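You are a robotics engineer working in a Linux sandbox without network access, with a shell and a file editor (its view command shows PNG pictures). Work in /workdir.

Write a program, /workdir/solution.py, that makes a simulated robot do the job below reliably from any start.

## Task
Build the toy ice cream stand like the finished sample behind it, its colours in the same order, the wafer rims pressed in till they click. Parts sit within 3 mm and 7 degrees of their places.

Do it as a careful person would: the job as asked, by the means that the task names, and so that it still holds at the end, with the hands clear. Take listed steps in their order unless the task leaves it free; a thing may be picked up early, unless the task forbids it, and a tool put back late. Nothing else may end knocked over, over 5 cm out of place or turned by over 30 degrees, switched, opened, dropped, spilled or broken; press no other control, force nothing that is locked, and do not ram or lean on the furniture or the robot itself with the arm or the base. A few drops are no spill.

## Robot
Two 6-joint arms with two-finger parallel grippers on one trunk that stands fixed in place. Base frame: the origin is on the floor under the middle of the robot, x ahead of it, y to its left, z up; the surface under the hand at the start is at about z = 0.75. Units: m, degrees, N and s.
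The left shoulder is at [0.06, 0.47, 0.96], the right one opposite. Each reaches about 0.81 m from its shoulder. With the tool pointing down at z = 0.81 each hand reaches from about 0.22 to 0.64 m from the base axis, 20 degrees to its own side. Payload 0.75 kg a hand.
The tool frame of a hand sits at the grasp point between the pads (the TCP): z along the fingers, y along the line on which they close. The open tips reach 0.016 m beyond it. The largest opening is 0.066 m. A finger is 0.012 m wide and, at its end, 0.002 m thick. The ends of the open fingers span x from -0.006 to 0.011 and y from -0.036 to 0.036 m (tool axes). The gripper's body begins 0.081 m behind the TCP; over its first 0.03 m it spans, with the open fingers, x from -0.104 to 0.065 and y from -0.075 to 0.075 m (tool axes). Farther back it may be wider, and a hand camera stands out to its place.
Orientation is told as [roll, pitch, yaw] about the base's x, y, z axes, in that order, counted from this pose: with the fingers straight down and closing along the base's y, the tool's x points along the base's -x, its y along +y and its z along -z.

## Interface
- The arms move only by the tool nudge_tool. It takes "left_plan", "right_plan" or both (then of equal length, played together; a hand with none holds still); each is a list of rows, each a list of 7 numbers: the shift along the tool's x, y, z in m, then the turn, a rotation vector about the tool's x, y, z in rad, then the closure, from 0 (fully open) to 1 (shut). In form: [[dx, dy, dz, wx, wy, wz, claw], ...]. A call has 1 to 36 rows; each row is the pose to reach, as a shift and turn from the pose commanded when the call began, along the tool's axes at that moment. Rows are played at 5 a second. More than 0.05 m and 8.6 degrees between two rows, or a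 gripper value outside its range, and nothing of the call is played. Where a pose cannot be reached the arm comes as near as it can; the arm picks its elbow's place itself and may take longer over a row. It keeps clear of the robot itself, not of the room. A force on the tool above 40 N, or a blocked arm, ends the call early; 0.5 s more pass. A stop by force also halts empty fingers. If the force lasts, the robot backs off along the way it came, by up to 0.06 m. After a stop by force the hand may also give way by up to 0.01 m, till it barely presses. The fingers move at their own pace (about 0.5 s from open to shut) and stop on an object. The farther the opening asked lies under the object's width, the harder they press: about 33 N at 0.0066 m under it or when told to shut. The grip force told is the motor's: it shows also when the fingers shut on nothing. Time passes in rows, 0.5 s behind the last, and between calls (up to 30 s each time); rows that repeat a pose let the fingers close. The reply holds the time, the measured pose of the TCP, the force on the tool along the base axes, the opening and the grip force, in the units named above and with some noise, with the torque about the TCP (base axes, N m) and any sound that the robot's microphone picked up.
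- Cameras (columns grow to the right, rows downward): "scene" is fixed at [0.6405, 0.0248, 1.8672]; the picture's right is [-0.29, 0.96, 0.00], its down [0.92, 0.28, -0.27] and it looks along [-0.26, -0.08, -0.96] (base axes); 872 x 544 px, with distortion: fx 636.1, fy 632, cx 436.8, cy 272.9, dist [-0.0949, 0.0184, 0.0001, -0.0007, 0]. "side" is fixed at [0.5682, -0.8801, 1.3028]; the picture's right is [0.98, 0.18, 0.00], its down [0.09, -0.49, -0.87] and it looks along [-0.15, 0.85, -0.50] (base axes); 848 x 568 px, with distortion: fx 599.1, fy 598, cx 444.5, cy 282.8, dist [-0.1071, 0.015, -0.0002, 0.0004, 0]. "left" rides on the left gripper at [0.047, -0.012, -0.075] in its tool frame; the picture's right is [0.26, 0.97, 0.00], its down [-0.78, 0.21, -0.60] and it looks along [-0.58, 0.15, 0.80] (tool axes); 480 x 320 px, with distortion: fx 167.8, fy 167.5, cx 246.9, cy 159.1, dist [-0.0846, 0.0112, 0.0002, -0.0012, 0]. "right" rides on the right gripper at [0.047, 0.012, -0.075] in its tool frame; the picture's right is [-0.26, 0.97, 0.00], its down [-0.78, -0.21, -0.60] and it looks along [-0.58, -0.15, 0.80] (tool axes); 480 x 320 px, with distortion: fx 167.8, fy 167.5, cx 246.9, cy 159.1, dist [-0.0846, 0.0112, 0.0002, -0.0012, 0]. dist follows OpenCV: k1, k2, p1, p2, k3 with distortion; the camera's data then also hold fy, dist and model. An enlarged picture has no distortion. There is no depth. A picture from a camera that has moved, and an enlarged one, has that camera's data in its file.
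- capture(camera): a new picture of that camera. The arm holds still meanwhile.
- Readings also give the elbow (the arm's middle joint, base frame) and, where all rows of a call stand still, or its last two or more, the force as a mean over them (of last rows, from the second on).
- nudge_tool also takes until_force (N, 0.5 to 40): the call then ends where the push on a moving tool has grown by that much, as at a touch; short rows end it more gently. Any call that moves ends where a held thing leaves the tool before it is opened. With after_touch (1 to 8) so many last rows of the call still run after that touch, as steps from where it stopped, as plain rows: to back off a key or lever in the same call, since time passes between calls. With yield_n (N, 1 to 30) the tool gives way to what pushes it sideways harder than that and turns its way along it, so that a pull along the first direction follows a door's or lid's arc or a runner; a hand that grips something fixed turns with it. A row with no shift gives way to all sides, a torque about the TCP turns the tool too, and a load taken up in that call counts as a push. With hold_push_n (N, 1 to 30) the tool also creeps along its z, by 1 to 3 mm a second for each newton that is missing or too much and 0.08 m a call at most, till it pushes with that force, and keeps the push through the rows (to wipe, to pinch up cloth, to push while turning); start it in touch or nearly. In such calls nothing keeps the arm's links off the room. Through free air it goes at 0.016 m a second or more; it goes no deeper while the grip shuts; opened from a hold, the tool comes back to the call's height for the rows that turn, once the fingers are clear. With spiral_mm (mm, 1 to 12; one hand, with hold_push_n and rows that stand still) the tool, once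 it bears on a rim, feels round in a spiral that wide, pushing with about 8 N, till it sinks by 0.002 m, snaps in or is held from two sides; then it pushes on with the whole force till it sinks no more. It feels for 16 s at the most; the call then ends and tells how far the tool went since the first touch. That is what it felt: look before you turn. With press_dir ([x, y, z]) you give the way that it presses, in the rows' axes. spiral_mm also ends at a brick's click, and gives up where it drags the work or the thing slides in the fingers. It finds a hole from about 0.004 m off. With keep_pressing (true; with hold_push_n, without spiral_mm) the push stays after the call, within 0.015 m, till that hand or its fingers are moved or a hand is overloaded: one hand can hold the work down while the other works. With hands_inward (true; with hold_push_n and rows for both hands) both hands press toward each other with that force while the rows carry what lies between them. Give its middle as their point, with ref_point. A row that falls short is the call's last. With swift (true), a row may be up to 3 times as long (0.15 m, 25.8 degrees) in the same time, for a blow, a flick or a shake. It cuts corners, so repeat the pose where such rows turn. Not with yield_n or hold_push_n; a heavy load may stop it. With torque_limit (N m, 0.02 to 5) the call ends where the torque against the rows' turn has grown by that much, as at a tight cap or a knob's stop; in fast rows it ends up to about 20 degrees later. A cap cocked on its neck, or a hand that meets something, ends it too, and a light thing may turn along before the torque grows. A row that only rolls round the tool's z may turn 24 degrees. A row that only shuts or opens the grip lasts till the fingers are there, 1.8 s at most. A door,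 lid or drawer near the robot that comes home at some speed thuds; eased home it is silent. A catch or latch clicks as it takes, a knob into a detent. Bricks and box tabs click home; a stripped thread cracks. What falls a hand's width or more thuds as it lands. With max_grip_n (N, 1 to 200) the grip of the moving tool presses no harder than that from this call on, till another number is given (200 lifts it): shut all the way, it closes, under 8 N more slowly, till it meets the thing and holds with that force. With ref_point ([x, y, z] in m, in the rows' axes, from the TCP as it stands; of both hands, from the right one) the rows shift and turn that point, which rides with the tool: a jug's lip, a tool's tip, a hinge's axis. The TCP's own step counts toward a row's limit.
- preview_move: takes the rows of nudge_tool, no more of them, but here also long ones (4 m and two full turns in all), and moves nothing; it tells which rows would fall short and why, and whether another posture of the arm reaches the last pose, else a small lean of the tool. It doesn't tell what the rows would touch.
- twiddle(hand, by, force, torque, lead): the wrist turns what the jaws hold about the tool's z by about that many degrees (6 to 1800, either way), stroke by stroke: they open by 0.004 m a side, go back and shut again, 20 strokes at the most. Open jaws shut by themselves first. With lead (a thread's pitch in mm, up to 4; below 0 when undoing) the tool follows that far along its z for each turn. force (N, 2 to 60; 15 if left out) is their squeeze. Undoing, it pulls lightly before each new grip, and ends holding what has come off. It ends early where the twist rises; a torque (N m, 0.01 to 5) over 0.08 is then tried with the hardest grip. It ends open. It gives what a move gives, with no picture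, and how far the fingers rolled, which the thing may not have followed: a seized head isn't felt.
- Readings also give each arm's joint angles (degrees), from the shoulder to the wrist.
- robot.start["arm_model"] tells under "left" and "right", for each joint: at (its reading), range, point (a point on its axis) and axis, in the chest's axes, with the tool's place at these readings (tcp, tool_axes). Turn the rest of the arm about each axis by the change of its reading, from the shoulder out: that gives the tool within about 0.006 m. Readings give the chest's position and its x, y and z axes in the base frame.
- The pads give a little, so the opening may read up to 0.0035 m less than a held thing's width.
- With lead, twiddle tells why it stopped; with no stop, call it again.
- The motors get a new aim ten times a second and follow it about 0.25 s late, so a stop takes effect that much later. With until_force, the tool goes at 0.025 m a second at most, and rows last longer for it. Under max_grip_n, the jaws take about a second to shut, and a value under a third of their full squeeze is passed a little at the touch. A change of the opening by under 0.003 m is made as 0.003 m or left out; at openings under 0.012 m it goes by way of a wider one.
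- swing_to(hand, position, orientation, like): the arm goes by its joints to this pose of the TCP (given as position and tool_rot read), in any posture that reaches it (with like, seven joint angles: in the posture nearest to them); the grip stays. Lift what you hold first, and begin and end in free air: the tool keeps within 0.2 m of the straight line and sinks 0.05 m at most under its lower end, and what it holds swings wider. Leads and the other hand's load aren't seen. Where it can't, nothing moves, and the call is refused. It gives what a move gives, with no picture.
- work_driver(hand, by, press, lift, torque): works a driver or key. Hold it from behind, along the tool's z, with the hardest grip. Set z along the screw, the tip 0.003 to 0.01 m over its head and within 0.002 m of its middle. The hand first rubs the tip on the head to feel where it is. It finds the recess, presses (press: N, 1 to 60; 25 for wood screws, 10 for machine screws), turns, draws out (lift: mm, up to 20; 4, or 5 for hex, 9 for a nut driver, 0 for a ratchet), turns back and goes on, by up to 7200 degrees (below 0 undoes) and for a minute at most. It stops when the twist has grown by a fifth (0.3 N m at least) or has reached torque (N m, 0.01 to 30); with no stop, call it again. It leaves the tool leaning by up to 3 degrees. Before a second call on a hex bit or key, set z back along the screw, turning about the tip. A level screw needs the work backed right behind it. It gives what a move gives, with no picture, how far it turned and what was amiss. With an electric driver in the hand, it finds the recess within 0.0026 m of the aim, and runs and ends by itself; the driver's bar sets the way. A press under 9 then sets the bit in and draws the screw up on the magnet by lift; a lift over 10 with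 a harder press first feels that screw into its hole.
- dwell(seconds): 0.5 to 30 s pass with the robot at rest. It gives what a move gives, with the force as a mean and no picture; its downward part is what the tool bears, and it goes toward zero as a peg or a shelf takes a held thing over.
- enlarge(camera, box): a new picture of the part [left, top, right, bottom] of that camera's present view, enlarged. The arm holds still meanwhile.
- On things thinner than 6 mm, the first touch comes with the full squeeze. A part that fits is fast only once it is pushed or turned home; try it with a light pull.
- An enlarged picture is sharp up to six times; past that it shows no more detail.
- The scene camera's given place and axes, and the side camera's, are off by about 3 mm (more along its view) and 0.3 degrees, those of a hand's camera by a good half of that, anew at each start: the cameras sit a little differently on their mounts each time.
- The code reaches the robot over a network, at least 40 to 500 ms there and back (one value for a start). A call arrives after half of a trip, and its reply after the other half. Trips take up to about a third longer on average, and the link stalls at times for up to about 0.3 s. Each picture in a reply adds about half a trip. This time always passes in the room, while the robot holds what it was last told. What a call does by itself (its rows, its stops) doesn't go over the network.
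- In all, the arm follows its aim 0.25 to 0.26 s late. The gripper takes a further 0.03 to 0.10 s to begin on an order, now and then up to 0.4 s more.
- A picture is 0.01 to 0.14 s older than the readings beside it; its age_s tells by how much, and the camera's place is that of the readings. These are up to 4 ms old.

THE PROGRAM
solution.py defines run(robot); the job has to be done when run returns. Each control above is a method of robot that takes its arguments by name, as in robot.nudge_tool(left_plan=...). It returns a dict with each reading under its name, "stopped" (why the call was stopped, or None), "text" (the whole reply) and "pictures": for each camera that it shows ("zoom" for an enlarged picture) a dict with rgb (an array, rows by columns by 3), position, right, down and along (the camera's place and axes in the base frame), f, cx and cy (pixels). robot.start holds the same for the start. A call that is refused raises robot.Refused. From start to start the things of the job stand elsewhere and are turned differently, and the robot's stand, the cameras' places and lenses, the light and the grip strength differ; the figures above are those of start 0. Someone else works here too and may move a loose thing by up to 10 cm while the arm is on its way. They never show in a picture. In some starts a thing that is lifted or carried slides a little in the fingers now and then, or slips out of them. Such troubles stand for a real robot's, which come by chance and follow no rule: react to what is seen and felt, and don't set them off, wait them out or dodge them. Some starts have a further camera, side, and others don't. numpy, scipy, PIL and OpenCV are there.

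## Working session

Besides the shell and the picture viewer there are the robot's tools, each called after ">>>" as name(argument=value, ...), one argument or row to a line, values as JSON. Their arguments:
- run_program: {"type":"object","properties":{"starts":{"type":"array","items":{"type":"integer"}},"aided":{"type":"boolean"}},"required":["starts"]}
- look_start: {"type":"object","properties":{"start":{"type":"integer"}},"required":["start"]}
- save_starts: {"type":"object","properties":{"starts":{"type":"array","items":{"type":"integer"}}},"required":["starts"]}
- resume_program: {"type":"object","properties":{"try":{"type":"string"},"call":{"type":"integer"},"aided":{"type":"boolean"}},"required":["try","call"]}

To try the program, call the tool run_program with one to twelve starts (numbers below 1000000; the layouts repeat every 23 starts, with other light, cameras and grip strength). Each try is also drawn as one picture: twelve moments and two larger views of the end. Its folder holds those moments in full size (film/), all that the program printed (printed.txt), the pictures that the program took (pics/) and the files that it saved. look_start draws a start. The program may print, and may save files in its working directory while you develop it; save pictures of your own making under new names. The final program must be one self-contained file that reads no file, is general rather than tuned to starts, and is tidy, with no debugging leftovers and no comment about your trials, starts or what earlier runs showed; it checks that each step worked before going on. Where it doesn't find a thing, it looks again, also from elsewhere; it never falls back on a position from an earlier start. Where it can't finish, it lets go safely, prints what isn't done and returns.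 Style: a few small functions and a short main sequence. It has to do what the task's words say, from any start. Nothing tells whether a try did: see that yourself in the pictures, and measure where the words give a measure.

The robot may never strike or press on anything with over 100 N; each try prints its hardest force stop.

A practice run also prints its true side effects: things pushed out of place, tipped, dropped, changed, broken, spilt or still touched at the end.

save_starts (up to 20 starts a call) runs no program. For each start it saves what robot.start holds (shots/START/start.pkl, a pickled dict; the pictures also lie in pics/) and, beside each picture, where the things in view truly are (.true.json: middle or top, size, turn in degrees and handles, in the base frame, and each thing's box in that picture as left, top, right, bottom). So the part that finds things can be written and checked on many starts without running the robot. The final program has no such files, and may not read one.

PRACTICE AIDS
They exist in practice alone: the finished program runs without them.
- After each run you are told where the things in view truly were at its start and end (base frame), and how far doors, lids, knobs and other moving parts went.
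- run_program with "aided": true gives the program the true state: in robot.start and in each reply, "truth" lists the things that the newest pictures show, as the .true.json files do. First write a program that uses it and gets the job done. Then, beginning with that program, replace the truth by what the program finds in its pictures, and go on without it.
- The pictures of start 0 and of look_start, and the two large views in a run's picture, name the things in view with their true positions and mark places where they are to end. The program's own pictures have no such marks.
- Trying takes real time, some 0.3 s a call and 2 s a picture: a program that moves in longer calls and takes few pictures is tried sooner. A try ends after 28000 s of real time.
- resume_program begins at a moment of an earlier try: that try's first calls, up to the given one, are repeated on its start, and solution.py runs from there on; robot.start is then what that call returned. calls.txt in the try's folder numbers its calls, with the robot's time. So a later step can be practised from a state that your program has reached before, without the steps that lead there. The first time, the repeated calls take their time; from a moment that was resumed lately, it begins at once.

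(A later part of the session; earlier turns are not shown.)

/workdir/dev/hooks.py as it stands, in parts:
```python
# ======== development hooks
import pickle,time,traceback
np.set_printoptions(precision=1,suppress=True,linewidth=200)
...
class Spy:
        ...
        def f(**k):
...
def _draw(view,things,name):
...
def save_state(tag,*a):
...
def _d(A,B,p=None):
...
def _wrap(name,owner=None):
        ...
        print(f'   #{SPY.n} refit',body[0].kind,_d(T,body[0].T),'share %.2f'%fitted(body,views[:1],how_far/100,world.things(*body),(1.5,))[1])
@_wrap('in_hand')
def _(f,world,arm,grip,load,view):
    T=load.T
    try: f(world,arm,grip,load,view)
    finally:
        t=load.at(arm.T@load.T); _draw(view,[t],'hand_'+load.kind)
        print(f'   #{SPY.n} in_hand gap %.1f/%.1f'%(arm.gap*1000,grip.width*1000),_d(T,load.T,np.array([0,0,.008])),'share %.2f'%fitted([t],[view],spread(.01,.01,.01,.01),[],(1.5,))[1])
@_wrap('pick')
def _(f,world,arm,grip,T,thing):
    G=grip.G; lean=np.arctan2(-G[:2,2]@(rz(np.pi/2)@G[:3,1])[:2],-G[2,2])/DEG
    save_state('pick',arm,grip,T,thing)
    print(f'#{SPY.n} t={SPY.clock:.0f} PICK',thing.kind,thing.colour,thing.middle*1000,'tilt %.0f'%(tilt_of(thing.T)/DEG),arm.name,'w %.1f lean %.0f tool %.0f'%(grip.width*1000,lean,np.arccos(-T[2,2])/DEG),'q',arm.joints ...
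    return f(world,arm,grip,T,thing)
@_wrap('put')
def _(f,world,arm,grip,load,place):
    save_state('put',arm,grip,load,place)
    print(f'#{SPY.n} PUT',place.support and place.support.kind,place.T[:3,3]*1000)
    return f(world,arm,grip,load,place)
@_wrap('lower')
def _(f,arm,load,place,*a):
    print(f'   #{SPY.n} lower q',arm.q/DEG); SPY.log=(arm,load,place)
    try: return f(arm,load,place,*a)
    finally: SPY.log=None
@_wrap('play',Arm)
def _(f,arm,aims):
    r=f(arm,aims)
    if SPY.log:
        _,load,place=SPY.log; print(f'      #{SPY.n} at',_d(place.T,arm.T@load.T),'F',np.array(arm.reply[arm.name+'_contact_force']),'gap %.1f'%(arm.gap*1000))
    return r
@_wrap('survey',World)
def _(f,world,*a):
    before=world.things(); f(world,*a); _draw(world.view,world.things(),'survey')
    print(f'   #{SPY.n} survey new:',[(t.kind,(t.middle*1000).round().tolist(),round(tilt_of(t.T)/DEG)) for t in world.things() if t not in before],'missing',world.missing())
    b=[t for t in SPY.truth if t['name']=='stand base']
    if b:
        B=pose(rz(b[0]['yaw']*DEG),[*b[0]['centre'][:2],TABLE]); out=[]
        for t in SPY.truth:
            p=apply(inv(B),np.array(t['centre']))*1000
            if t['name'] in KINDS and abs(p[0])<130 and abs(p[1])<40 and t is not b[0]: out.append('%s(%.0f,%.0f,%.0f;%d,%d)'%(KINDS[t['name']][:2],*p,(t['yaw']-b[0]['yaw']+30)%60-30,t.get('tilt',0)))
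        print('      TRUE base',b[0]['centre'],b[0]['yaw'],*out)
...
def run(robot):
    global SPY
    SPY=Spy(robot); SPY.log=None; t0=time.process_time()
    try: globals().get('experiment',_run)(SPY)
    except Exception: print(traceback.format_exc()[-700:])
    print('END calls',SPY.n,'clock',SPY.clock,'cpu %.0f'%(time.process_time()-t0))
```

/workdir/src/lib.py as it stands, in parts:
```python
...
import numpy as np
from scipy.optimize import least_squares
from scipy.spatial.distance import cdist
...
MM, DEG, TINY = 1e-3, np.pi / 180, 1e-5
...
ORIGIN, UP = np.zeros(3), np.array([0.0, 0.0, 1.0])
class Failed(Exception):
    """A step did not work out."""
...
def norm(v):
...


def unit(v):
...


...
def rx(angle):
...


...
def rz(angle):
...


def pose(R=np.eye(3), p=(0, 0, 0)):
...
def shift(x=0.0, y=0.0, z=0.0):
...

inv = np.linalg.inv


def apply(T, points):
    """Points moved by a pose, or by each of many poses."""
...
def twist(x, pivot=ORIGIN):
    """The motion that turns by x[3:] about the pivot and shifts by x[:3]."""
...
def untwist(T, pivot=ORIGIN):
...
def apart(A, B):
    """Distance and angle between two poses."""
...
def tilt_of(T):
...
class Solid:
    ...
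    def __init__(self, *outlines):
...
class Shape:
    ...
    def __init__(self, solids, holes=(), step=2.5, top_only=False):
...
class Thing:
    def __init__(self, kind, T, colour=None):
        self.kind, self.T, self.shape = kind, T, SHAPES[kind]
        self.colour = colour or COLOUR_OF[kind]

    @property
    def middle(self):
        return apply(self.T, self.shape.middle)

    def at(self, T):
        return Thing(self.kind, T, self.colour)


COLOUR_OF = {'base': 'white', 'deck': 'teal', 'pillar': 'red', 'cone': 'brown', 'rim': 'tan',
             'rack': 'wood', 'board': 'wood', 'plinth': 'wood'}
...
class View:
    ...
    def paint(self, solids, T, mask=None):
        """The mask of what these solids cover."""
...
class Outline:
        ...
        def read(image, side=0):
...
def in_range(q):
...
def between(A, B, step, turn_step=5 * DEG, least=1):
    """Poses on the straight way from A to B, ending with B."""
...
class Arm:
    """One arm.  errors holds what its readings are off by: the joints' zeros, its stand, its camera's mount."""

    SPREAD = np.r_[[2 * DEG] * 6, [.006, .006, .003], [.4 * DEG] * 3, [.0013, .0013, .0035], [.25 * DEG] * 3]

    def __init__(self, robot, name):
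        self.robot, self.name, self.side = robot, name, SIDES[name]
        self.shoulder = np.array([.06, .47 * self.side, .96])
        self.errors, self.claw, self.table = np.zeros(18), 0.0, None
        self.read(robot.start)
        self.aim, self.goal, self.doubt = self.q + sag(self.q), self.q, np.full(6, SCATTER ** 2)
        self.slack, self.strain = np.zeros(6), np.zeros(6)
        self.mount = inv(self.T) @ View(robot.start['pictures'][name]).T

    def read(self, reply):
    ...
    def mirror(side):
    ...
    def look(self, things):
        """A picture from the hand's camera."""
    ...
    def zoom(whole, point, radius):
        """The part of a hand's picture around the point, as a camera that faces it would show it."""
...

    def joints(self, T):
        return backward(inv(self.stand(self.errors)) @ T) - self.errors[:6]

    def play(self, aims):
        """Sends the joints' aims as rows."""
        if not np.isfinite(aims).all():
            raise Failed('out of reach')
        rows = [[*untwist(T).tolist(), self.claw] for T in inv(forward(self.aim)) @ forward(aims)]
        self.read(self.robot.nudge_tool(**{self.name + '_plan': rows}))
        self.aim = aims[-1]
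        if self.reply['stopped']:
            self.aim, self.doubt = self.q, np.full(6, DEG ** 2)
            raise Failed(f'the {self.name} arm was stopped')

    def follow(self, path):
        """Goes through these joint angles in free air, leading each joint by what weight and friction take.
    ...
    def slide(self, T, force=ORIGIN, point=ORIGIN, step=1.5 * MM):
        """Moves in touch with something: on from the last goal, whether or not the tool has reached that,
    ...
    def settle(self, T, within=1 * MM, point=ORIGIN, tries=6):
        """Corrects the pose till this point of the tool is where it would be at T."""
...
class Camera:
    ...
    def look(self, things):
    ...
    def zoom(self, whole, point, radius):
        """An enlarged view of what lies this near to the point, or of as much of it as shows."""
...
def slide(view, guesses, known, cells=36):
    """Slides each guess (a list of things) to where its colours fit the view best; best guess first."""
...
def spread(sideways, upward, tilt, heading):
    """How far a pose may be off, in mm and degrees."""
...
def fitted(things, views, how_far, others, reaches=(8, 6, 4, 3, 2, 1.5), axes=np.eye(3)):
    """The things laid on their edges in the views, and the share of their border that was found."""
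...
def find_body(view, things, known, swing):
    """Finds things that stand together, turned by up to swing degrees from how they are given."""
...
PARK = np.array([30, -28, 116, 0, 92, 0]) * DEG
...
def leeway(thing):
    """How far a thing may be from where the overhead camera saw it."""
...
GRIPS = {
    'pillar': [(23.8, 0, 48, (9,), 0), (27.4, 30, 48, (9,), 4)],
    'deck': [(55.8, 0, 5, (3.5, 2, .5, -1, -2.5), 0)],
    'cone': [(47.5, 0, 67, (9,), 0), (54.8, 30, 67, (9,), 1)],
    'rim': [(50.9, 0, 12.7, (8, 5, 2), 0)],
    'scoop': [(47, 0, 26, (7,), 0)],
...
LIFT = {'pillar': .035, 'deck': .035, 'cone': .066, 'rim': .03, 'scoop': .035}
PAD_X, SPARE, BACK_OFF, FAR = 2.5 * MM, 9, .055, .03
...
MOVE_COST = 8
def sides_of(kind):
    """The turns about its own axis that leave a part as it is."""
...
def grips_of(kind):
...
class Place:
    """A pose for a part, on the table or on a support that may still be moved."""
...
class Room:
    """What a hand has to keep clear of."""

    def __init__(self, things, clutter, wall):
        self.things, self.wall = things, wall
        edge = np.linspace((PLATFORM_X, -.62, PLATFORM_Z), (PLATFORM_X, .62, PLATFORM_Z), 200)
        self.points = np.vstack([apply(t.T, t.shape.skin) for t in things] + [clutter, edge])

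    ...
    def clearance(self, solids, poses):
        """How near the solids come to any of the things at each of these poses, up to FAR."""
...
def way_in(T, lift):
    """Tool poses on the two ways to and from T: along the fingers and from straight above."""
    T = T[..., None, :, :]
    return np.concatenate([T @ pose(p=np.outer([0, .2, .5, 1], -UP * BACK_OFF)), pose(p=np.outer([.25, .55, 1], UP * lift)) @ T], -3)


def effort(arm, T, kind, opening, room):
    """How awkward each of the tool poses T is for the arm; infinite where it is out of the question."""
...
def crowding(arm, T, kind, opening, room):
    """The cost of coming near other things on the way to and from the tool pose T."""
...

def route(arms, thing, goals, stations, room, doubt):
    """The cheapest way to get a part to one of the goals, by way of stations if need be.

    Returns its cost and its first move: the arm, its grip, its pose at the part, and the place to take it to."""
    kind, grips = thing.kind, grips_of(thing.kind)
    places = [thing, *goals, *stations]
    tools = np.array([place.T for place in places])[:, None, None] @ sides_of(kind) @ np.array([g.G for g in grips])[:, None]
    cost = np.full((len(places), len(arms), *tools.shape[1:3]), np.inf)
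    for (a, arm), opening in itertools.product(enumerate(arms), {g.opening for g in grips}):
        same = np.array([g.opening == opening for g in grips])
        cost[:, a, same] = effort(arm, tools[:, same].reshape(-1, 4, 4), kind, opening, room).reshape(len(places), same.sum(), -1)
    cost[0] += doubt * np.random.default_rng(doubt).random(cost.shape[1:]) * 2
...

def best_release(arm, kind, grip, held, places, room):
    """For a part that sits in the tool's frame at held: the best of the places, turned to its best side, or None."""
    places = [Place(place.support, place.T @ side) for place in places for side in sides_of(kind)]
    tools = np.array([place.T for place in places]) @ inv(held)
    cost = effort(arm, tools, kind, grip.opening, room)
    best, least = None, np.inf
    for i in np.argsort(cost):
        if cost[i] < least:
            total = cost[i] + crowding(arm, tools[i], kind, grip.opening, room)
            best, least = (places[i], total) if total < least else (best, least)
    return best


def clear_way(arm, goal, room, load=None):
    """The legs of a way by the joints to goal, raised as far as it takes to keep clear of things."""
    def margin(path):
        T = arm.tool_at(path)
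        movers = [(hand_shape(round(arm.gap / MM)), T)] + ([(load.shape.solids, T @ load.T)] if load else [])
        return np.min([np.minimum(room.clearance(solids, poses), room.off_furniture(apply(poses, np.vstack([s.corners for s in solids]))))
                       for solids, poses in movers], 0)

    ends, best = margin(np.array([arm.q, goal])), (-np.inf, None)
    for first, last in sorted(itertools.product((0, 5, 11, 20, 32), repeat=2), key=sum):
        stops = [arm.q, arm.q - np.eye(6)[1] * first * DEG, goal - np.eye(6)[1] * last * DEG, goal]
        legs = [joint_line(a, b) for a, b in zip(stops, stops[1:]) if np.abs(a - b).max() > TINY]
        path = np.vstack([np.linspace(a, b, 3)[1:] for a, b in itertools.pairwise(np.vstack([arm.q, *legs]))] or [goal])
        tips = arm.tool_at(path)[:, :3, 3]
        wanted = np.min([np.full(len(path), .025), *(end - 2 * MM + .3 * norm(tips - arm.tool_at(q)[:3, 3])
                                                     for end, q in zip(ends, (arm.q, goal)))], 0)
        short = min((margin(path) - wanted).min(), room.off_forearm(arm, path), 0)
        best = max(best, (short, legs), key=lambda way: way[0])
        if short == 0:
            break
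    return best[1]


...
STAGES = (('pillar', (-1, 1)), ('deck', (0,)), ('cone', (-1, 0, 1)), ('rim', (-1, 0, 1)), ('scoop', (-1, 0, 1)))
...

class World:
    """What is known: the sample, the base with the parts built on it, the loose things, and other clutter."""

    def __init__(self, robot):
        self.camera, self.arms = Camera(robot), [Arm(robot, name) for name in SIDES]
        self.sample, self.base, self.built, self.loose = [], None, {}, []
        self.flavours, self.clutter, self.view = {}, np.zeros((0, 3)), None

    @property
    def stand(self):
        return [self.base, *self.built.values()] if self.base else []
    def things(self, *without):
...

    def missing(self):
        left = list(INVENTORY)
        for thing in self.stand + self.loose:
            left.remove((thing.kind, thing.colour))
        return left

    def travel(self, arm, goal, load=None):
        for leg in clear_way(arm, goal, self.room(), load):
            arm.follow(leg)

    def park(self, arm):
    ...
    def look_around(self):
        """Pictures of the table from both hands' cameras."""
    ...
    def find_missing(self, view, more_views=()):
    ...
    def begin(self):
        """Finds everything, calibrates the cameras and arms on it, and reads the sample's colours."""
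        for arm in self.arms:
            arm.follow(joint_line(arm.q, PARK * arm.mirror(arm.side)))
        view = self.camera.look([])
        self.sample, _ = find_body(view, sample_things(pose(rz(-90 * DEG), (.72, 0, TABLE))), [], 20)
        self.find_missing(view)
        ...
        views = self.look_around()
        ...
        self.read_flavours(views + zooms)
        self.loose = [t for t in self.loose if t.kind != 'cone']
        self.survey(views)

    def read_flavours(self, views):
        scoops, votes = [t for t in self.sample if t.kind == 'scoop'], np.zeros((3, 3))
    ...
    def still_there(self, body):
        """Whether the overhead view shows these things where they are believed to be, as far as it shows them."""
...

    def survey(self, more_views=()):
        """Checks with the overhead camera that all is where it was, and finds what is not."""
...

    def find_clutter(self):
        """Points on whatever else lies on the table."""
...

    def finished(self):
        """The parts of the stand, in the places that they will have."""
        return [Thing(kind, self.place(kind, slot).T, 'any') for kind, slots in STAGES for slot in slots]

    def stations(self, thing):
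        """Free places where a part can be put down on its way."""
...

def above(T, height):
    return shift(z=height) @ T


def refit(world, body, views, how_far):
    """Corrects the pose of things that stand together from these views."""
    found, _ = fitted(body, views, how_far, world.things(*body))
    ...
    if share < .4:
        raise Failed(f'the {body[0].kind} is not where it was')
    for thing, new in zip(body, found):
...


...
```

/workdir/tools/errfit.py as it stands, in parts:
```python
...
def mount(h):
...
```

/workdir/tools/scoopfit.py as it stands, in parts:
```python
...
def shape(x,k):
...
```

```bash
cd /workdir && python - <<'E'
p='src/p1_geometry.py'; s=open(p).read()
s=s.replace('''inv = np.linalg.inv
''','''def above(T, height):
    return pose(p=np.multiply.outer(height, UP)) @ T


inv = np.linalg.inv
''')
open(p,'w').write(s)

p='src/p3_arm.py'; s=open(p).read()
s=s.replace('''    """One arm.  errors holds what its readings are off by: the joints' zeros, its stand, its camera's mount."""''',
'''    """One arm.  errors holds what its readings are off by: the joints' zeros, its stand, its camera's mount.
    load is the part in its fingers, with its pose in the tool's frame, and hold the grip on it."""''')
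s=s.replace("        self.errors, self.claw, self.table = np.zeros(18), 0.0, None\n","        self.errors, self.claw, self.table, self.load, self.hold = np.zeros(18), 0.0, None, None, None\n")
s=s.replace('''    def joints(self, T):''','''    @property
    def carried(self):
        return self.load.at(self.T @ self.load.T)

    @property
    def holding(self):
        return self.load is not None and -7 * MM < self.gap - self.hold.width < 5 * MM

    def joints(self, T):''')
s=s.replace('''            self.aim, self.doubt = self.q, np.full(6, DEG ** 2)
            raise Failed(f'the {self.name} arm was stopped')''','''            self.aim, self.goal, self.doubt = self.q, self.q, np.full(6, DEG ** 2)
            raise Failed(f'the {self.name} arm was stopped: {self.reply["stopped"]}')''')
open(p,'w').write(s)

p='src/p6_planning.py'; s=open(p).read()
old=s[s.index('def route('):s.index('def best_release(')]
new='''def route(arms, thing, goals, stations, room, doubt, direct=True):
    """The cheapest way to get a part to one of the goals, by way of stations if need be or if it may not go direct.

    Returns its cost and its first move: the arm, its grip, its pose at the part, and the place to take it to."""
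    kind, grips = thing.kind, grips_of(thing.kind)
    places = [thing, *goals, *stations]
    tools = np.array([place.T for place in places])[:, None, None] @ sides_of(kind) @ np.array([g.G for g in grips])[:, None]
    cost = np.full((len(places), len(arms), *tools.shape[1:3]), np.inf)
    for (a, arm), opening in itertools.product(enumerate(arms), {g.opening for g in grips}):
        same = np.array([g.opening == opening for g in grips])
        cost[:, a, same] = effort(arm, tools[:, same].reshape(-1, 4, 4), kind, opening, room).reshape(len(places), same.sum(), -1)
    cost[0] += doubt * np.random.default_rng(doubt).random(cost.shape[1:]) * 2
    per_move, least, checked = np.tile([MOVE_COST + g.cost for g in grips], len(arms)), cost.min(3), set()
    while True:
        C = least.reshape(len(places), -1)
        to_go, plans = np.r_[np.inf, np.zeros(len(goals)), np.full(len(stations), np.inf)], []
        for first in (False, False, True):
            onward = C + to_go[:, None]
            if first and not direct:
                onward[:1 + len(goals)] = np.inf
            whole = C + onward.min(0) + per_move
            plans.append((whole.argmin(1), onward.argmin(0)))
            to_go[1:] = np.minimum(to_go, whole.min(1))[1:]
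        if whole[0].min() == np.inf:
            return np.inf, None
        at, stops = 0, []
        for best_grip, best_place in reversed(plans):
            if not 0 < at <= len(goals):
                a, g = divmod(best_grip[at], len(grips))
                before, at = at, best_place[best_grip[at]]
                stops += [(place, a, g, cost[place, a, g].argmin()) for place in (before, at)]
        unchecked = set(stops) - checked
        if not unchecked:
            (_, a, g, side), (to, *_) = stops[:2]
            return whole[0].min(), (thing, arms[a], grips[g], tools[0, g, side], places[to])
        for place, a, g, side in unchecked:
            cost[place, a, g, side] += crowding(arms[a], tools[place, g, side], kind, grips[g].opening, room)
            least[place, a, g] = cost[place, a, g].min()
        checked |= unchecked


'''
s=s.replace(old,new).replace("Returns its cost and its first move: the arm,","Returns its cost and its first move: the part, the arm,")
s=s.replace('''def best_release(arm, kind, grip, held, places, room):
    """For a part that sits in the tool's frame at held: the best of the places, turned to its best side, or None."""
''','''def best_release(arm, places, room):
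    """The best of the places for the part as it sits in the fingers, turned to its best side, or None."""
    kind, grip = arm.load.kind, arm.hold
''').replace("@ inv(held)","@ inv(arm.load.T)")
s=s.replace("def clear_way(arm, goal, room, load=None):","def clear_way(arm, goal, room):")
s=s.replace("+ ([(load.shape.solids, T @ load.T)] if load else [])","+ ([(arm.load.shape.solids, T @ arm.load.T)] if arm.load else [])")
s=s.replace("pose(p=np.outer([.25, .55, 1], UP * lift)) @ T]","above(T, np.array([.25, .55, 1]) * lift)]")
open(p,'w').write(s)

p='src/p7_world.py'; s=open(p).read()
s=s.replace('''    def travel(self, arm, goal, load=None):
        for leg in clear_way(arm, goal, self.room(), load):
''','''    def travel(self, arm, goal):
        for leg in clear_way(arm, goal, self.room()):
''')
s=s.replace('''        for thing in self.stand + self.loose:
            left.remove''','''        for thing in self.stand + self.loose + [arm.load for arm in self.arms if arm.load]:
            left.remove''')
s=s.replace('''    def finished(self):
        """The parts of the stand, in the places that they will have."""
        return [Thing(kind, self.place(kind, slot).T, 'any') for kind, slots in STAGES for slot in slots]
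''','''    def finished(self, before=None):
        """The parts of the stand in the places that they will have, or those of them that come before this kind."""
        stages = itertools.takewhile(lambda stage: stage[0] != before, STAGES)
        return [Thing(kind, self.place(kind, slot).T, 'any') for kind, slots in stages for slot in slots]
''')
open(p,'w').write(s)
E
cat > src/p8_job.py <<'E'


# ---------------------------------------------------------------- picking and placing

ENTRY = {'pillar': 16 * MM, 'deck': 16 * MM, 'cone': 20 * MM, 'rim': 13 * MM, 'scoop': 18 * MM}
SOCKET_DEPTH = 12 * MM


def refit(world, body, views, how_far):
    """Corrects the pose of things that stand together from these views."""
    found, _ = fitted(body, views, how_far, world.things(*body))
    _, share = fitted(found, views[:1], how_far / 100, world.things(*body), (1.5,))
    if share < .4:
        raise Failed(f'the {body[0].kind} is not where it was')
    for thing, new in zip(body, found):
        thing.T = new.T


def in_hand(world, arm):
    """Checks that the part is still held, and corrects its pose in the tool's frame.  Returns the view past it."""
    if not arm.holding:
        raise Failed(f'the {arm.load.kind} is not in the fingers')
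    view, how_far = arm.look(world.things()), np.array([3 * MM, .5 * MM, 3 * MM, 1.5 * DEG, 5 * DEG, 1.5 * DEG])
    (found,), share = fitted([arm.carried], [view], how_far, world.things(), axes=arm.T[:3, :3])
    if share < .3:
        raise Failed(f'the {found.kind} does not sit in the fingers as it should')
    arm.load.T = inv(arm.T) @ found.T
    view.blind |= cv2.dilate(view.paint(found.shape.solids, found.T), np.ones((5, 5)))
    return view


def pick(world, thing, arm, grip, T):
    """Takes the part with the tool at T, or as far from T as the part turns out to be from where it seemed."""
    G, views = inv(thing.T) @ T, [world.camera.zoom(world.view, thing.middle, thing.shape.radius + .03)]
    arm.grip(grip.opening * MM)
    world.travel(arm, arm.joints(T @ shift(z=-BACK_OFF)))
    for distance in (BACK_OFF, .024):
        arm.settle(thing.T @ G @ shift(z=-distance), 2 * MM)
        views.insert(0, arm.look(world.things()))
        refit(world, [thing], views, leeway(thing))
    arm.move(thing.T @ G @ shift(z=-4 * MM), .005)
    arm.settle(thing.T @ G, 1 * MM, tries=4)
    arm.grip(0)
    world.loose.remove(thing)
    off = untwist(inv(arm.T) @ thing.T @ G) * [1, 0, 1, 0, 1, 0]
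    arm.load, arm.hold = thing.at(twist(off) @ inv(G)), grip
    if not arm.holding:
        raise Failed(f'the fingers did not get the {thing.kind}')
    arm.move(above(arm.T, LIFT[thing.kind]), .006)
    in_hand(world, arm)


def lower(arm, T):
    """Sets the held part down at T, with a light push."""
    tool, foot, height = T @ inv(arm.load.T), arm.load.T[:3, 3], ENTRY[arm.load.kind]
    arm.move(above(tool, height), .006)
    arm.settle(above(tool, height), .8 * MM, foot)
    arm.slide(above(tool, -1 * MM), -1.5 * UP, foot)


def step_in(arm, T, attempt):
    """Works the held pillar into its socket: tilted, its low side first, along the line in which the arm is stiff."""
    def tool(side, ahead, up, tilt):
        edge = above(T, SOCKET_DEPTH + up * MM) @ side @ shift(y=(12 + ahead) * MM)
        return edge @ pose(rx(-tilt * DEG)) @ shift(y=-12 * MM) @ inv(side) @ inv(arm.load.T)

    outward, foot = unit((T[:3, 3] - arm.shoulder) * [1, 1, 0]), arm.load.T[:3, 3]
    sides = sorted(sides_of('pillar'), key=lambda side: -abs((T @ side)[:3, 1] @ outward + .05))
    side = [side for side in sides if in_range(arm.joints(tool(side, -5, 8, 12)))][:2]
    if not side:
        return lower(arm, T)
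    side = side[attempt % len(side)]
    arm.move(tool(side, -5, 4, 12), .006)
    arm.settle(tool(side, -5, 3, 12), 1.5 * MM, foot, 3)
    for ahead, up, tilt, push in ((-5, -2.5, 12, 1.5), (1.5, -3, 12, 1.5), (.5, -6, 4, 3)):
        arm.slide(tool(side, ahead, up, tilt), -push * UP, foot)
    if arm.carried.T[2, 3] < T[2, 3] + SOCKET_DEPTH - 1 * MM:
        arm.slide(tool(side, 0, -13, 0), -3 * UP, foot)


def press_home(arm):
    """Pushes the held rim down till it clicks."""
    T, foot = arm.T, arm.load.T[:3, 3]
    for force in (8, 14, 20, 26, 32):
        arm.slide(T, -force * UP, foot)
        if 'click' in arm.reply['text']:
            break
    clicked = 'click' in arm.reply['text']
    arm.slide(arm.T, step=1)
    return clicked


def off_place(thing, T):
    """How far the part's middle is beside where it would be at T, and how far any corner is above or below."""
    off = apply(thing.T, thing.shape.corners) - apply(T, thing.shape.corners)
    return norm(off.mean(0)[:2]), np.abs(off[:, 2]).max()


def sight(world, arm, place):
    """Looks at the held part and at what it is to go on."""
    view = in_hand(world, arm)
    if place.support:
        refit(world, world.stand if place.support is world.base else [place.support], [view], leeway(place.support))


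def seat(world, arm, places):
    """Brings the held part into the best of the places, and checks that it sits there.  Returns that place."""
    kind = arm.load.kind
    for attempt in range(5):
        place = best_release(arm, places, world.room())
        if place is None:
            raise Failed(f'the {kind} cannot be put down the way it is held')
        hover = above(place.T, LIFT[kind]) @ inv(arm.load.T)
        world.travel(arm, arm.joints(hover))
        arm.settle(hover, 3 * MM)
        sight(world, arm, place)
        on_stand = place.support is world.base
        if on_stand and kind == 'pillar':
            step_in(arm, place.T, attempt)
        else:
            lower(arm, place.T)
        sight(world, arm, place)
        beside, higher = off_place(arm.carried, place.T)
        if beside < 4 * MM and higher < 4 * MM and (kind != 'rim' or not on_stand or press_home(arm)):
            return place
        arm.slide(above(arm.T, 1 * MM))
        arm.move(above(arm.T, LIFT[kind]), .006)
    raise Failed(f'the {kind} does not go in')


def let_go(arm):
    """Opens the fingers and draws the hand back."""
    if arm.strain.any():
        arm.slide(arm.T)
    arm.grip(arm.hold.opening * MM if arm.load else arm.gap + 4 * MM)
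    arm.load = None
    way = arm.joints(between(arm.T, arm.T @ shift(z=-BACK_OFF), .008))
    arm.follow(way[in_range(way)])


def put(world, arm, places):
    """Sets the held part in one of the places, draws the hand back and looks where the part has come to rest."""
    place = seat(world, arm, places)
    thing = arm.carried
    let_go(arm)
    view = arm.look(world.things())
    refit(world, [thing], [view], spread(2, 2, 3, 3))
    world.loose.append(thing)
    if place.support is world.base:
        refit(world, world.stand, [view], leeway(world.base))
        beside, higher = off_place(thing, place.T)
        if beside > 3 * MM or higher > 3 * MM:
            raise Failed(f'the {thing.kind} does not sit in its place')
        world.build(thing)


def free_hand(world, arm):
    """After a mishap: sets down what the hand still holds, and draws it back."""
    if arm.holding:
        put(world, arm, world.stations(arm.load))
    elif arm.load or np.abs(arm.q - PARK * arm.mirror(arm.side)).max() > 5 * DEG:
        let_go(arm)


# ---------------------------------------------------------------- the job

def lies_over(thing, other, gap):
    """Whether the other would come nearer to the thing than gap if it were lifted."""
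    lifted = above(other.T, np.array([.006, .02, .035]))
    return Room([thing]).clearance(other.shape.solids, lifted).min() < gap


def walled_in(world, thing):
    """Whether the stand will be in the way when the part's turn comes."""
    stand = world.finished(before=thing.kind)
    if Room(stand).clearance(thing.shape.solids, above(thing.T, np.array([0, .02, .035]))).min() < 6 * MM:
        return True
    room = Room(world.sample + [world.base] + stand)
    return norm(thing.middle - world.base.middle) < .25 and easiest_pick(world.arms, thing, room) > 14


def set_aside(world, thing, doubt):
    """The move that takes a part to a station from which it can go on well."""
    goals = [world.place(thing.kind, slot) for slot in world.slots_for(thing)]
    return route(world.arms, thing, goals, world.stations(thing), world.room(thing), doubt, direct=False)[1]


def build_on(world, parts, slots, doubt):
    """The hardest move of the best way to share these parts out among the slots."""
    routes = {}
    for thing in parts:
        for slot in set(slots) & set(world.slots_for(thing)):
            plan = functools.partial(route, world.arms, thing, [world.place(thing.kind, slot)], room=world.room(thing), doubt=doubt)
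            routes[thing, slot] = plan([])
            if routes[thing, slot][0] > 2.5 * MOVE_COST:
                routes[thing, slot] = plan(world.stations(thing))
    costs = np.array([[min(routes.get((thing, slot), [np.inf])[0], 999) for slot in slots] for thing in parts])
    chosen = [routes[parts[i], slots[j]] for i, j in zip(*linear_sum_assignment(costs)) if costs[i, j] < 999]
    return max(chosen, key=lambda r: r[0], default=(0, None))[1]


def moves(world, doubt):
    """Moves that would get on with the job, or None where there is no way; the most pressing first."""
    parts = [t for t in world.loose if t.kind in GRIPS]
    for kind, slots in world.open_places():
        due = [t for t in parts if t.kind == kind]
        covers = {t: [other for other in parts if other.middle[2] > t.middle[2] and lies_over(other, t, -2 * MM)] for t in due}
        for thing in parts:
            if thing not in due and (walled_in(world, thing) or any(thing in c for c in covers.values())):
                yield set_aside(world, thing, doubt)
        free = [t for t in due if not covers[t]]
        if free:
            yield build_on(world, free, slots, doubt)
            for thing in parts:
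                if thing not in due and any(Room([t]).clearance(thing.shape.solids, thing.T[None]) < FAR for t in free):
                    yield set_aside(world, thing, doubt)


def build(world):
    mishaps, looked_around = 0, False
    for _ in range(50):
        if not world.open_places() or mishaps > 12:
            break
        try:
            for arm in world.arms:
                free_hand(world, arm)
            world.survey(look_around=looked_around)
            move = next(filter(None, moves(world, mishaps)), None)
            if move is None and looked_around:
                break
            looked_around = move is None
            if move:
                thing, arm, grip, T, place = move
                pick(world, thing, arm, grip, T)
                put(world, arm, [place])
                world.park(arm)
        except Failed as trouble:
            print('Trying again:', trouble)
            mishaps += 1


def run(robot):
    world = World(robot)
    world.begin()
    build(world)
    world.survey()
    print('Not done:', world.open_places())
E
python - <<'E'
p='/workdir/src/p1_geometry.py'; s=open(p).read()
s=s.replace("from scipy.optimize import least_squares","from scipy.optimize import least_squares, linear_sum_assignment")
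open(p,'w').write(s)
p='/workdir/src/p6_planning.py'; s=open(p).read()
s=s.replace("    def __init__(self, things, clutter, wall):","    def __init__(self, things, clutter=np.zeros((0, 3)), wall=np.inf):")
s=s.replace('''def route(''','''def cheapest(arm, tools, kind, opening, room):
    """The least cost of these tool poses, and which of them has it."""
    cost, best = effort(arm, tools, kind, opening, room), (np.inf, None)
    for i in np.argsort(cost):
        if cost[i] < best[0]:
            best = min(best, (cost[i] + crowding(arm, tools[i], kind, opening, room), i), key=lambda pair: pair[0])
    return best


def easiest_pick(arms, thing, room):
    return min(cheapest(arm, thing.T @ sides_of(thing.kind) @ grip.G, thing.kind, grip.opening, room)[0]
               for arm in arms for grip in grips_of(thing.kind))


def route(''')
old=s[s.index("    kind, grip = arm.load.kind, arm.hold\n"):s.index("def clear_way(")]
s=s.replace(old,'''    places = [Place(place.support, place.T @ side) for place in places for side in sides_of(arm.load.kind)]
    _, best = cheapest(arm, np.array([place.T for place in places]) @ inv(arm.load.T), arm.load.kind, arm.hold.opening, room)
    return None if best is None else places[best]


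''')
open(p,'w').write(s)
p='/workdir/src/p7_world.py'; s=open(p).read()
s=s.replace('''    def missing(self):''','''    def slots_for(self, thing):
        return [slot for slot in dict(STAGES)[thing.kind] if (thing.kind, slot) not in self.built
                and (thing.kind != 'scoop' or thing.colour == self.flavours[slot])]

    def open_places(self):
        """Stage by stage: the kind of part, and the slots that lack one and are ready for it."""
        ready = {kind: [slot for slot in slots if (kind, slot) not in self.built and all(key in self.built for key in bearers(kind, slot))]
                 for kind, slots in STAGES}
        return [(kind, slots) for kind, slots in ready.items() if slots]

    def build(self, thing):
        """Counts a loose part that is in its place as part of the stand."""
        slot = min(self.slots_for(thing), key=lambda slot: apart(thing.T, self.place(thing.kind, slot).T)[0])
        self.loose.remove(thing)
        self.built[thing.kind, slot] = thing.at(self.place(thing.kind, slot).T if thing.kind != 'scoop' else thing.T)

    def missing(self):''')
s=s.replace('''

class World:''','''

def bearers(kind, slot):
    """The parts that this one rests on."""
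    return {'pillar': [], 'deck': [('pillar', -1), ('pillar', 1)], 'cone': [('deck', 0)], 'rim': [('cone', slot)], 'scoop': [('rim', slot)]}[kind]


class World:''')
s=s.replace('''        self.loose = [t for t in self.loose if t.kind != 'cone']
        self.survey(views)
''','''        self.loose = [t for t in self.loose if t.kind != 'cone']
        self.view = self.camera.look(self.things())
        self.find_all(views)
''')
old=s[s.index("    def survey("):s.index("    def find_clutter(")]
s=s.replace(old,'''    def survey(self, look_around=False):
        """Checks with the overhead camera that all is where it was, and finds what is not."""
        for arm in self.arms:
            self.park(arm)
        more_views = self.look_around() if look_around else []
        self.view = self.camera.look(self.things())
        self.loose = [t for t in self.loose if self.still_there([t])]
        if not self.still_there(self.stand):
            found, _ = find_body(self.view, self.stand, self.things(*self.stand), 45)
            for thing, new in zip(self.stand, found):
                thing.T = new.T
        self.find_all(more_views)

    def find_all(self, more_views):
        self.find_missing(self.view, more_views)
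        for view in more_views:
            self.find_missing(view)
        self.find_clutter()

''')
open(p,'w').write(s)

p='/workdir/dev/hooks.py'; s=open(p).read()
old=s[s.index("@_wrap('in_hand')"):s.index("@_wrap('survey',World)")]
new='''@_wrap('in_hand')
def _(f,world,arm):
    T=arm.load.T; view=None
    try: return f(world,arm)
    finally:
        if arm.holding:
            view=copy.copy(SPY.view); view.blind=SPY.blind; t=arm.carried; _draw(view,[t],'hand_'+t.kind)
            print(f'   #{SPY.n} in_hand gap %.1f/%.1f'%(arm.gap*1000,arm.hold.width*1000),_d(T,arm.load.T,np.array([0,0,.008])),'share %.2f'%fitted([t],[view],spread(.01,.01,.01,.01),world.things(),(1.5,))[1])
@_wrap('look',Arm)
def _(f,arm,things):
    v=f(arm,things); SPY.view=v; SPY.blind=v.blind.copy(); return v
@_wrap('pick')
def _(f,world,thing,arm,grip,T):
    G=grip.G; lean=np.arctan2(-G[:2,2]@(rz(np.pi/2)@G[:3,1])[:2],-G[2,2])/DEG
    save_state('pick',thing,arm,grip,T)
    print(f'#{SPY.n} t={SPY.clock:.0f} cpu={time.process_time():.0f} PICK',thing.kind,thing.colour,thing.middle*1000,'tilt %.0f'%(tilt_of(thing.T)/DEG),arm.name,'w %.1f lean %.0f tool %.0f'%(grip.width*1000,lean,np.arccos(-T[2,2])/DEG),'q',arm.joints(T)/DEG)
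    return f(world,thing,arm,grip,T)
@_wrap('put')
def _(f,world,arm,places):
    save_state('put',arm,places); place=places[0]
    print(f'#{SPY.n} PUT',len(places),place.support and place.support.kind,place.T[:3,3]*1000)
    return f(world,arm,places)
def _low(f,arm,*a):
    if a: SPY.T=a[0]; print(f'   #{SPY.n} lower q',arm.q/DEG,'tool %.0f'%(np.arccos(-arm.T[2,2])/DEG))
    SPY.log=True
    try: return f(arm,*a)
    finally: SPY.log=None
for _n in('lower','step_in','press_home'): _wrap(_n)(_low)
@_wrap('off_place')
def _(f,thing,T):
    r=f(thing,T); print('   off_place %.1f %.1f'%(r[0]*1000,r[1]*1000),_d(T,thing.T)); return r
@_wrap('play',Arm)
def _(f,arm,aims):
    try: return f(arm,aims)
    finally:
        if SPY.log: print(f'      #{SPY.n} at',_d(SPY.T,arm.carried.T),'F',np.array(arm.reply[arm.name+'_contact_force']),'gap %.1f'%(arm.gap*1000))
'''
s=s.replace(old,new)
s=s.replace('''def _(f,world,*a):
    before=world.things(); f(world,*a);''','''def _(f,world,*a,**k):
    if not any(t.load for t in world.arms): save_state('survey')
    before=world.things(); f(world,*a,**k);''')
s=s.replace("    b=[t for t in SPY.truth if t['name']=='stand base']","    print('      shares',*['%s%d:%.2f'%(k[:2],i,fitted([t],[world.view],spread(.5,.1,.01,1),world.things(t),(1.5,))[1]) for (k,i),t in world.built.items()])\n    b=[t for t in SPY.truth if t['name']=='stand base']")
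s=s.replace("traceback.format_exc()[-700:]","traceback.format_exc()[-900:]")
s=s.replace('''    print('END calls',''','''    finally: sys.stdout=real; open('log.txt','w').write(buf.getvalue())
    print(*[l[:150] for l in buf.getvalue().split('\\n') if l.startswith(('Trying','Not done','  File','Trace')) or 'Error' in l][-8:],sep='\\n')
    print('END calls',''')
s=s.replace("    SPY=Spy(robot); SPY.log=None; t0=time.process_time()\n","    SPY=Spy(robot); SPY.log=None; t0=time.process_time(); real,buf=sys.stdout,io.StringIO(); sys.stdout=buf\n")
s=s.replace("import pickle,time,traceback","import pickle,time,traceback,sys,io,glob")
open(p,'w').write(s)
E
python tools/build.py x dev/hooks.py && python -m pyflakes src/lib.py
```

```text
python3.13: No module named pyflakes
```

>>> run_program(
  starts=[6],
  aided=true,
)

```text
start 6: the program ran to its end; ended at 646 s after 424 calls; force stops 0; side effects: ice ring is still touched; ice cone is still touched; picture: runs/018_start6/film.png
truly, at the start (base frame, m): stand base middle [0.507, 0.05, 0.758], turned -90.0 degrees; cone deck middle [0.304, 0.064, 0.755], turned -79.0 degrees; stand pillar middle [0.356, -0.11, 0.79], turned 100.0 degrees; stand pillar middle [0.289, -0.109, 0.79], turned 167.0 degrees; wafer cone middle [0.423, 0.188, 0.762], turned -65.0 degrees; ice cream scoop middle [0.448, -0.339, 0.776], turned 96.0 degrees; wafer cone middle [0.629, 0.134, 0.762], turned 75.0 degrees; ice cream scoop middle [0.671, -0.165, 0.776], turned 54.0 degrees; wafer cone middle [0.432, 0.07, 0.762], turned -171.0 degrees; ice cream scoop middle [0.425, -0.153, 0.776], turned 109.0 degrees; wafer rim middle [0.329, 0.389, 0.758], turned -104.0 degrees; wafer rim middle [0.332, 0.286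, 0.758], turned -88.0 degrees; wafer rim middle [0.427, 0.265, 0.758], turned -70.0 degrees; wooden cone stand middle [0.537, 0.35, 0.783], turned -90.0 degrees; peg board middle [0.537, -0.25, 0.759], turned -90.0 degrees
truly, at the end (base frame, m): stand base middle [0.506, 0.051, 0.758], turned -89.0 degrees; cone deck middle [0.505, 0.05, 0.823], turned 91.0 degrees; stand pillar middle [0.507, -0.058, 0.794], turned 91.0 degrees; stand pillar middle [0.504, 0.158, 0.794], turned -149.0 degrees; wafer cone middle [0.504, 0.118, 0.811], turned -89.0 degrees; ice cream scoop middle [0.448, -0.339, 0.776], turned 96.0 degrees; wafer cone middle [0.252, 0.581, 1.028], turned 93.0 degrees; ice cream scoop middle [0.671, -0.165, 0.776], turned 54.0 degrees; wafer cone middle [0.505, 0.05, 0.811], turned -29.0 degrees; ice cream scoop middle [0.425, -0.153, 0.776], turned 109.0 degrees; wafer rim middle [0.252, 0.576, 1.063], turned -145.0 degrees; wafer rim middle [0.332, 0.286, 0.758], turned -88.0 degrees; wafer rim middle [0.427, 0.265, 0.758], turned -70.0 degrees; crocodile tail middle [0.324, -0.6, 0.77], turned -94.0 degrees; crocodile back middle [0.427, -0.59, 0.768], turned -88.0 degrees; wheel axle middle [0.307, -0.79, 0.772], turned -86.0 degrees
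Trying again: the rim does not sit in the fingers as it should
Trying again: the rim does not sit in the fingers as it should
Trying again: the rim does not sit in the fingers as it should
Trying again: the rim does not sit in the fingers as it should
Trying again: the rim does not sit in the fingers as it should
Trying again: the rim does not sit in the fingers as it should
Trying again: the rim does not sit in the fingers as it should
Not done: [('rim', [-1, 0, 1])]
END calls 424 clock 645.3 cpu 65
```

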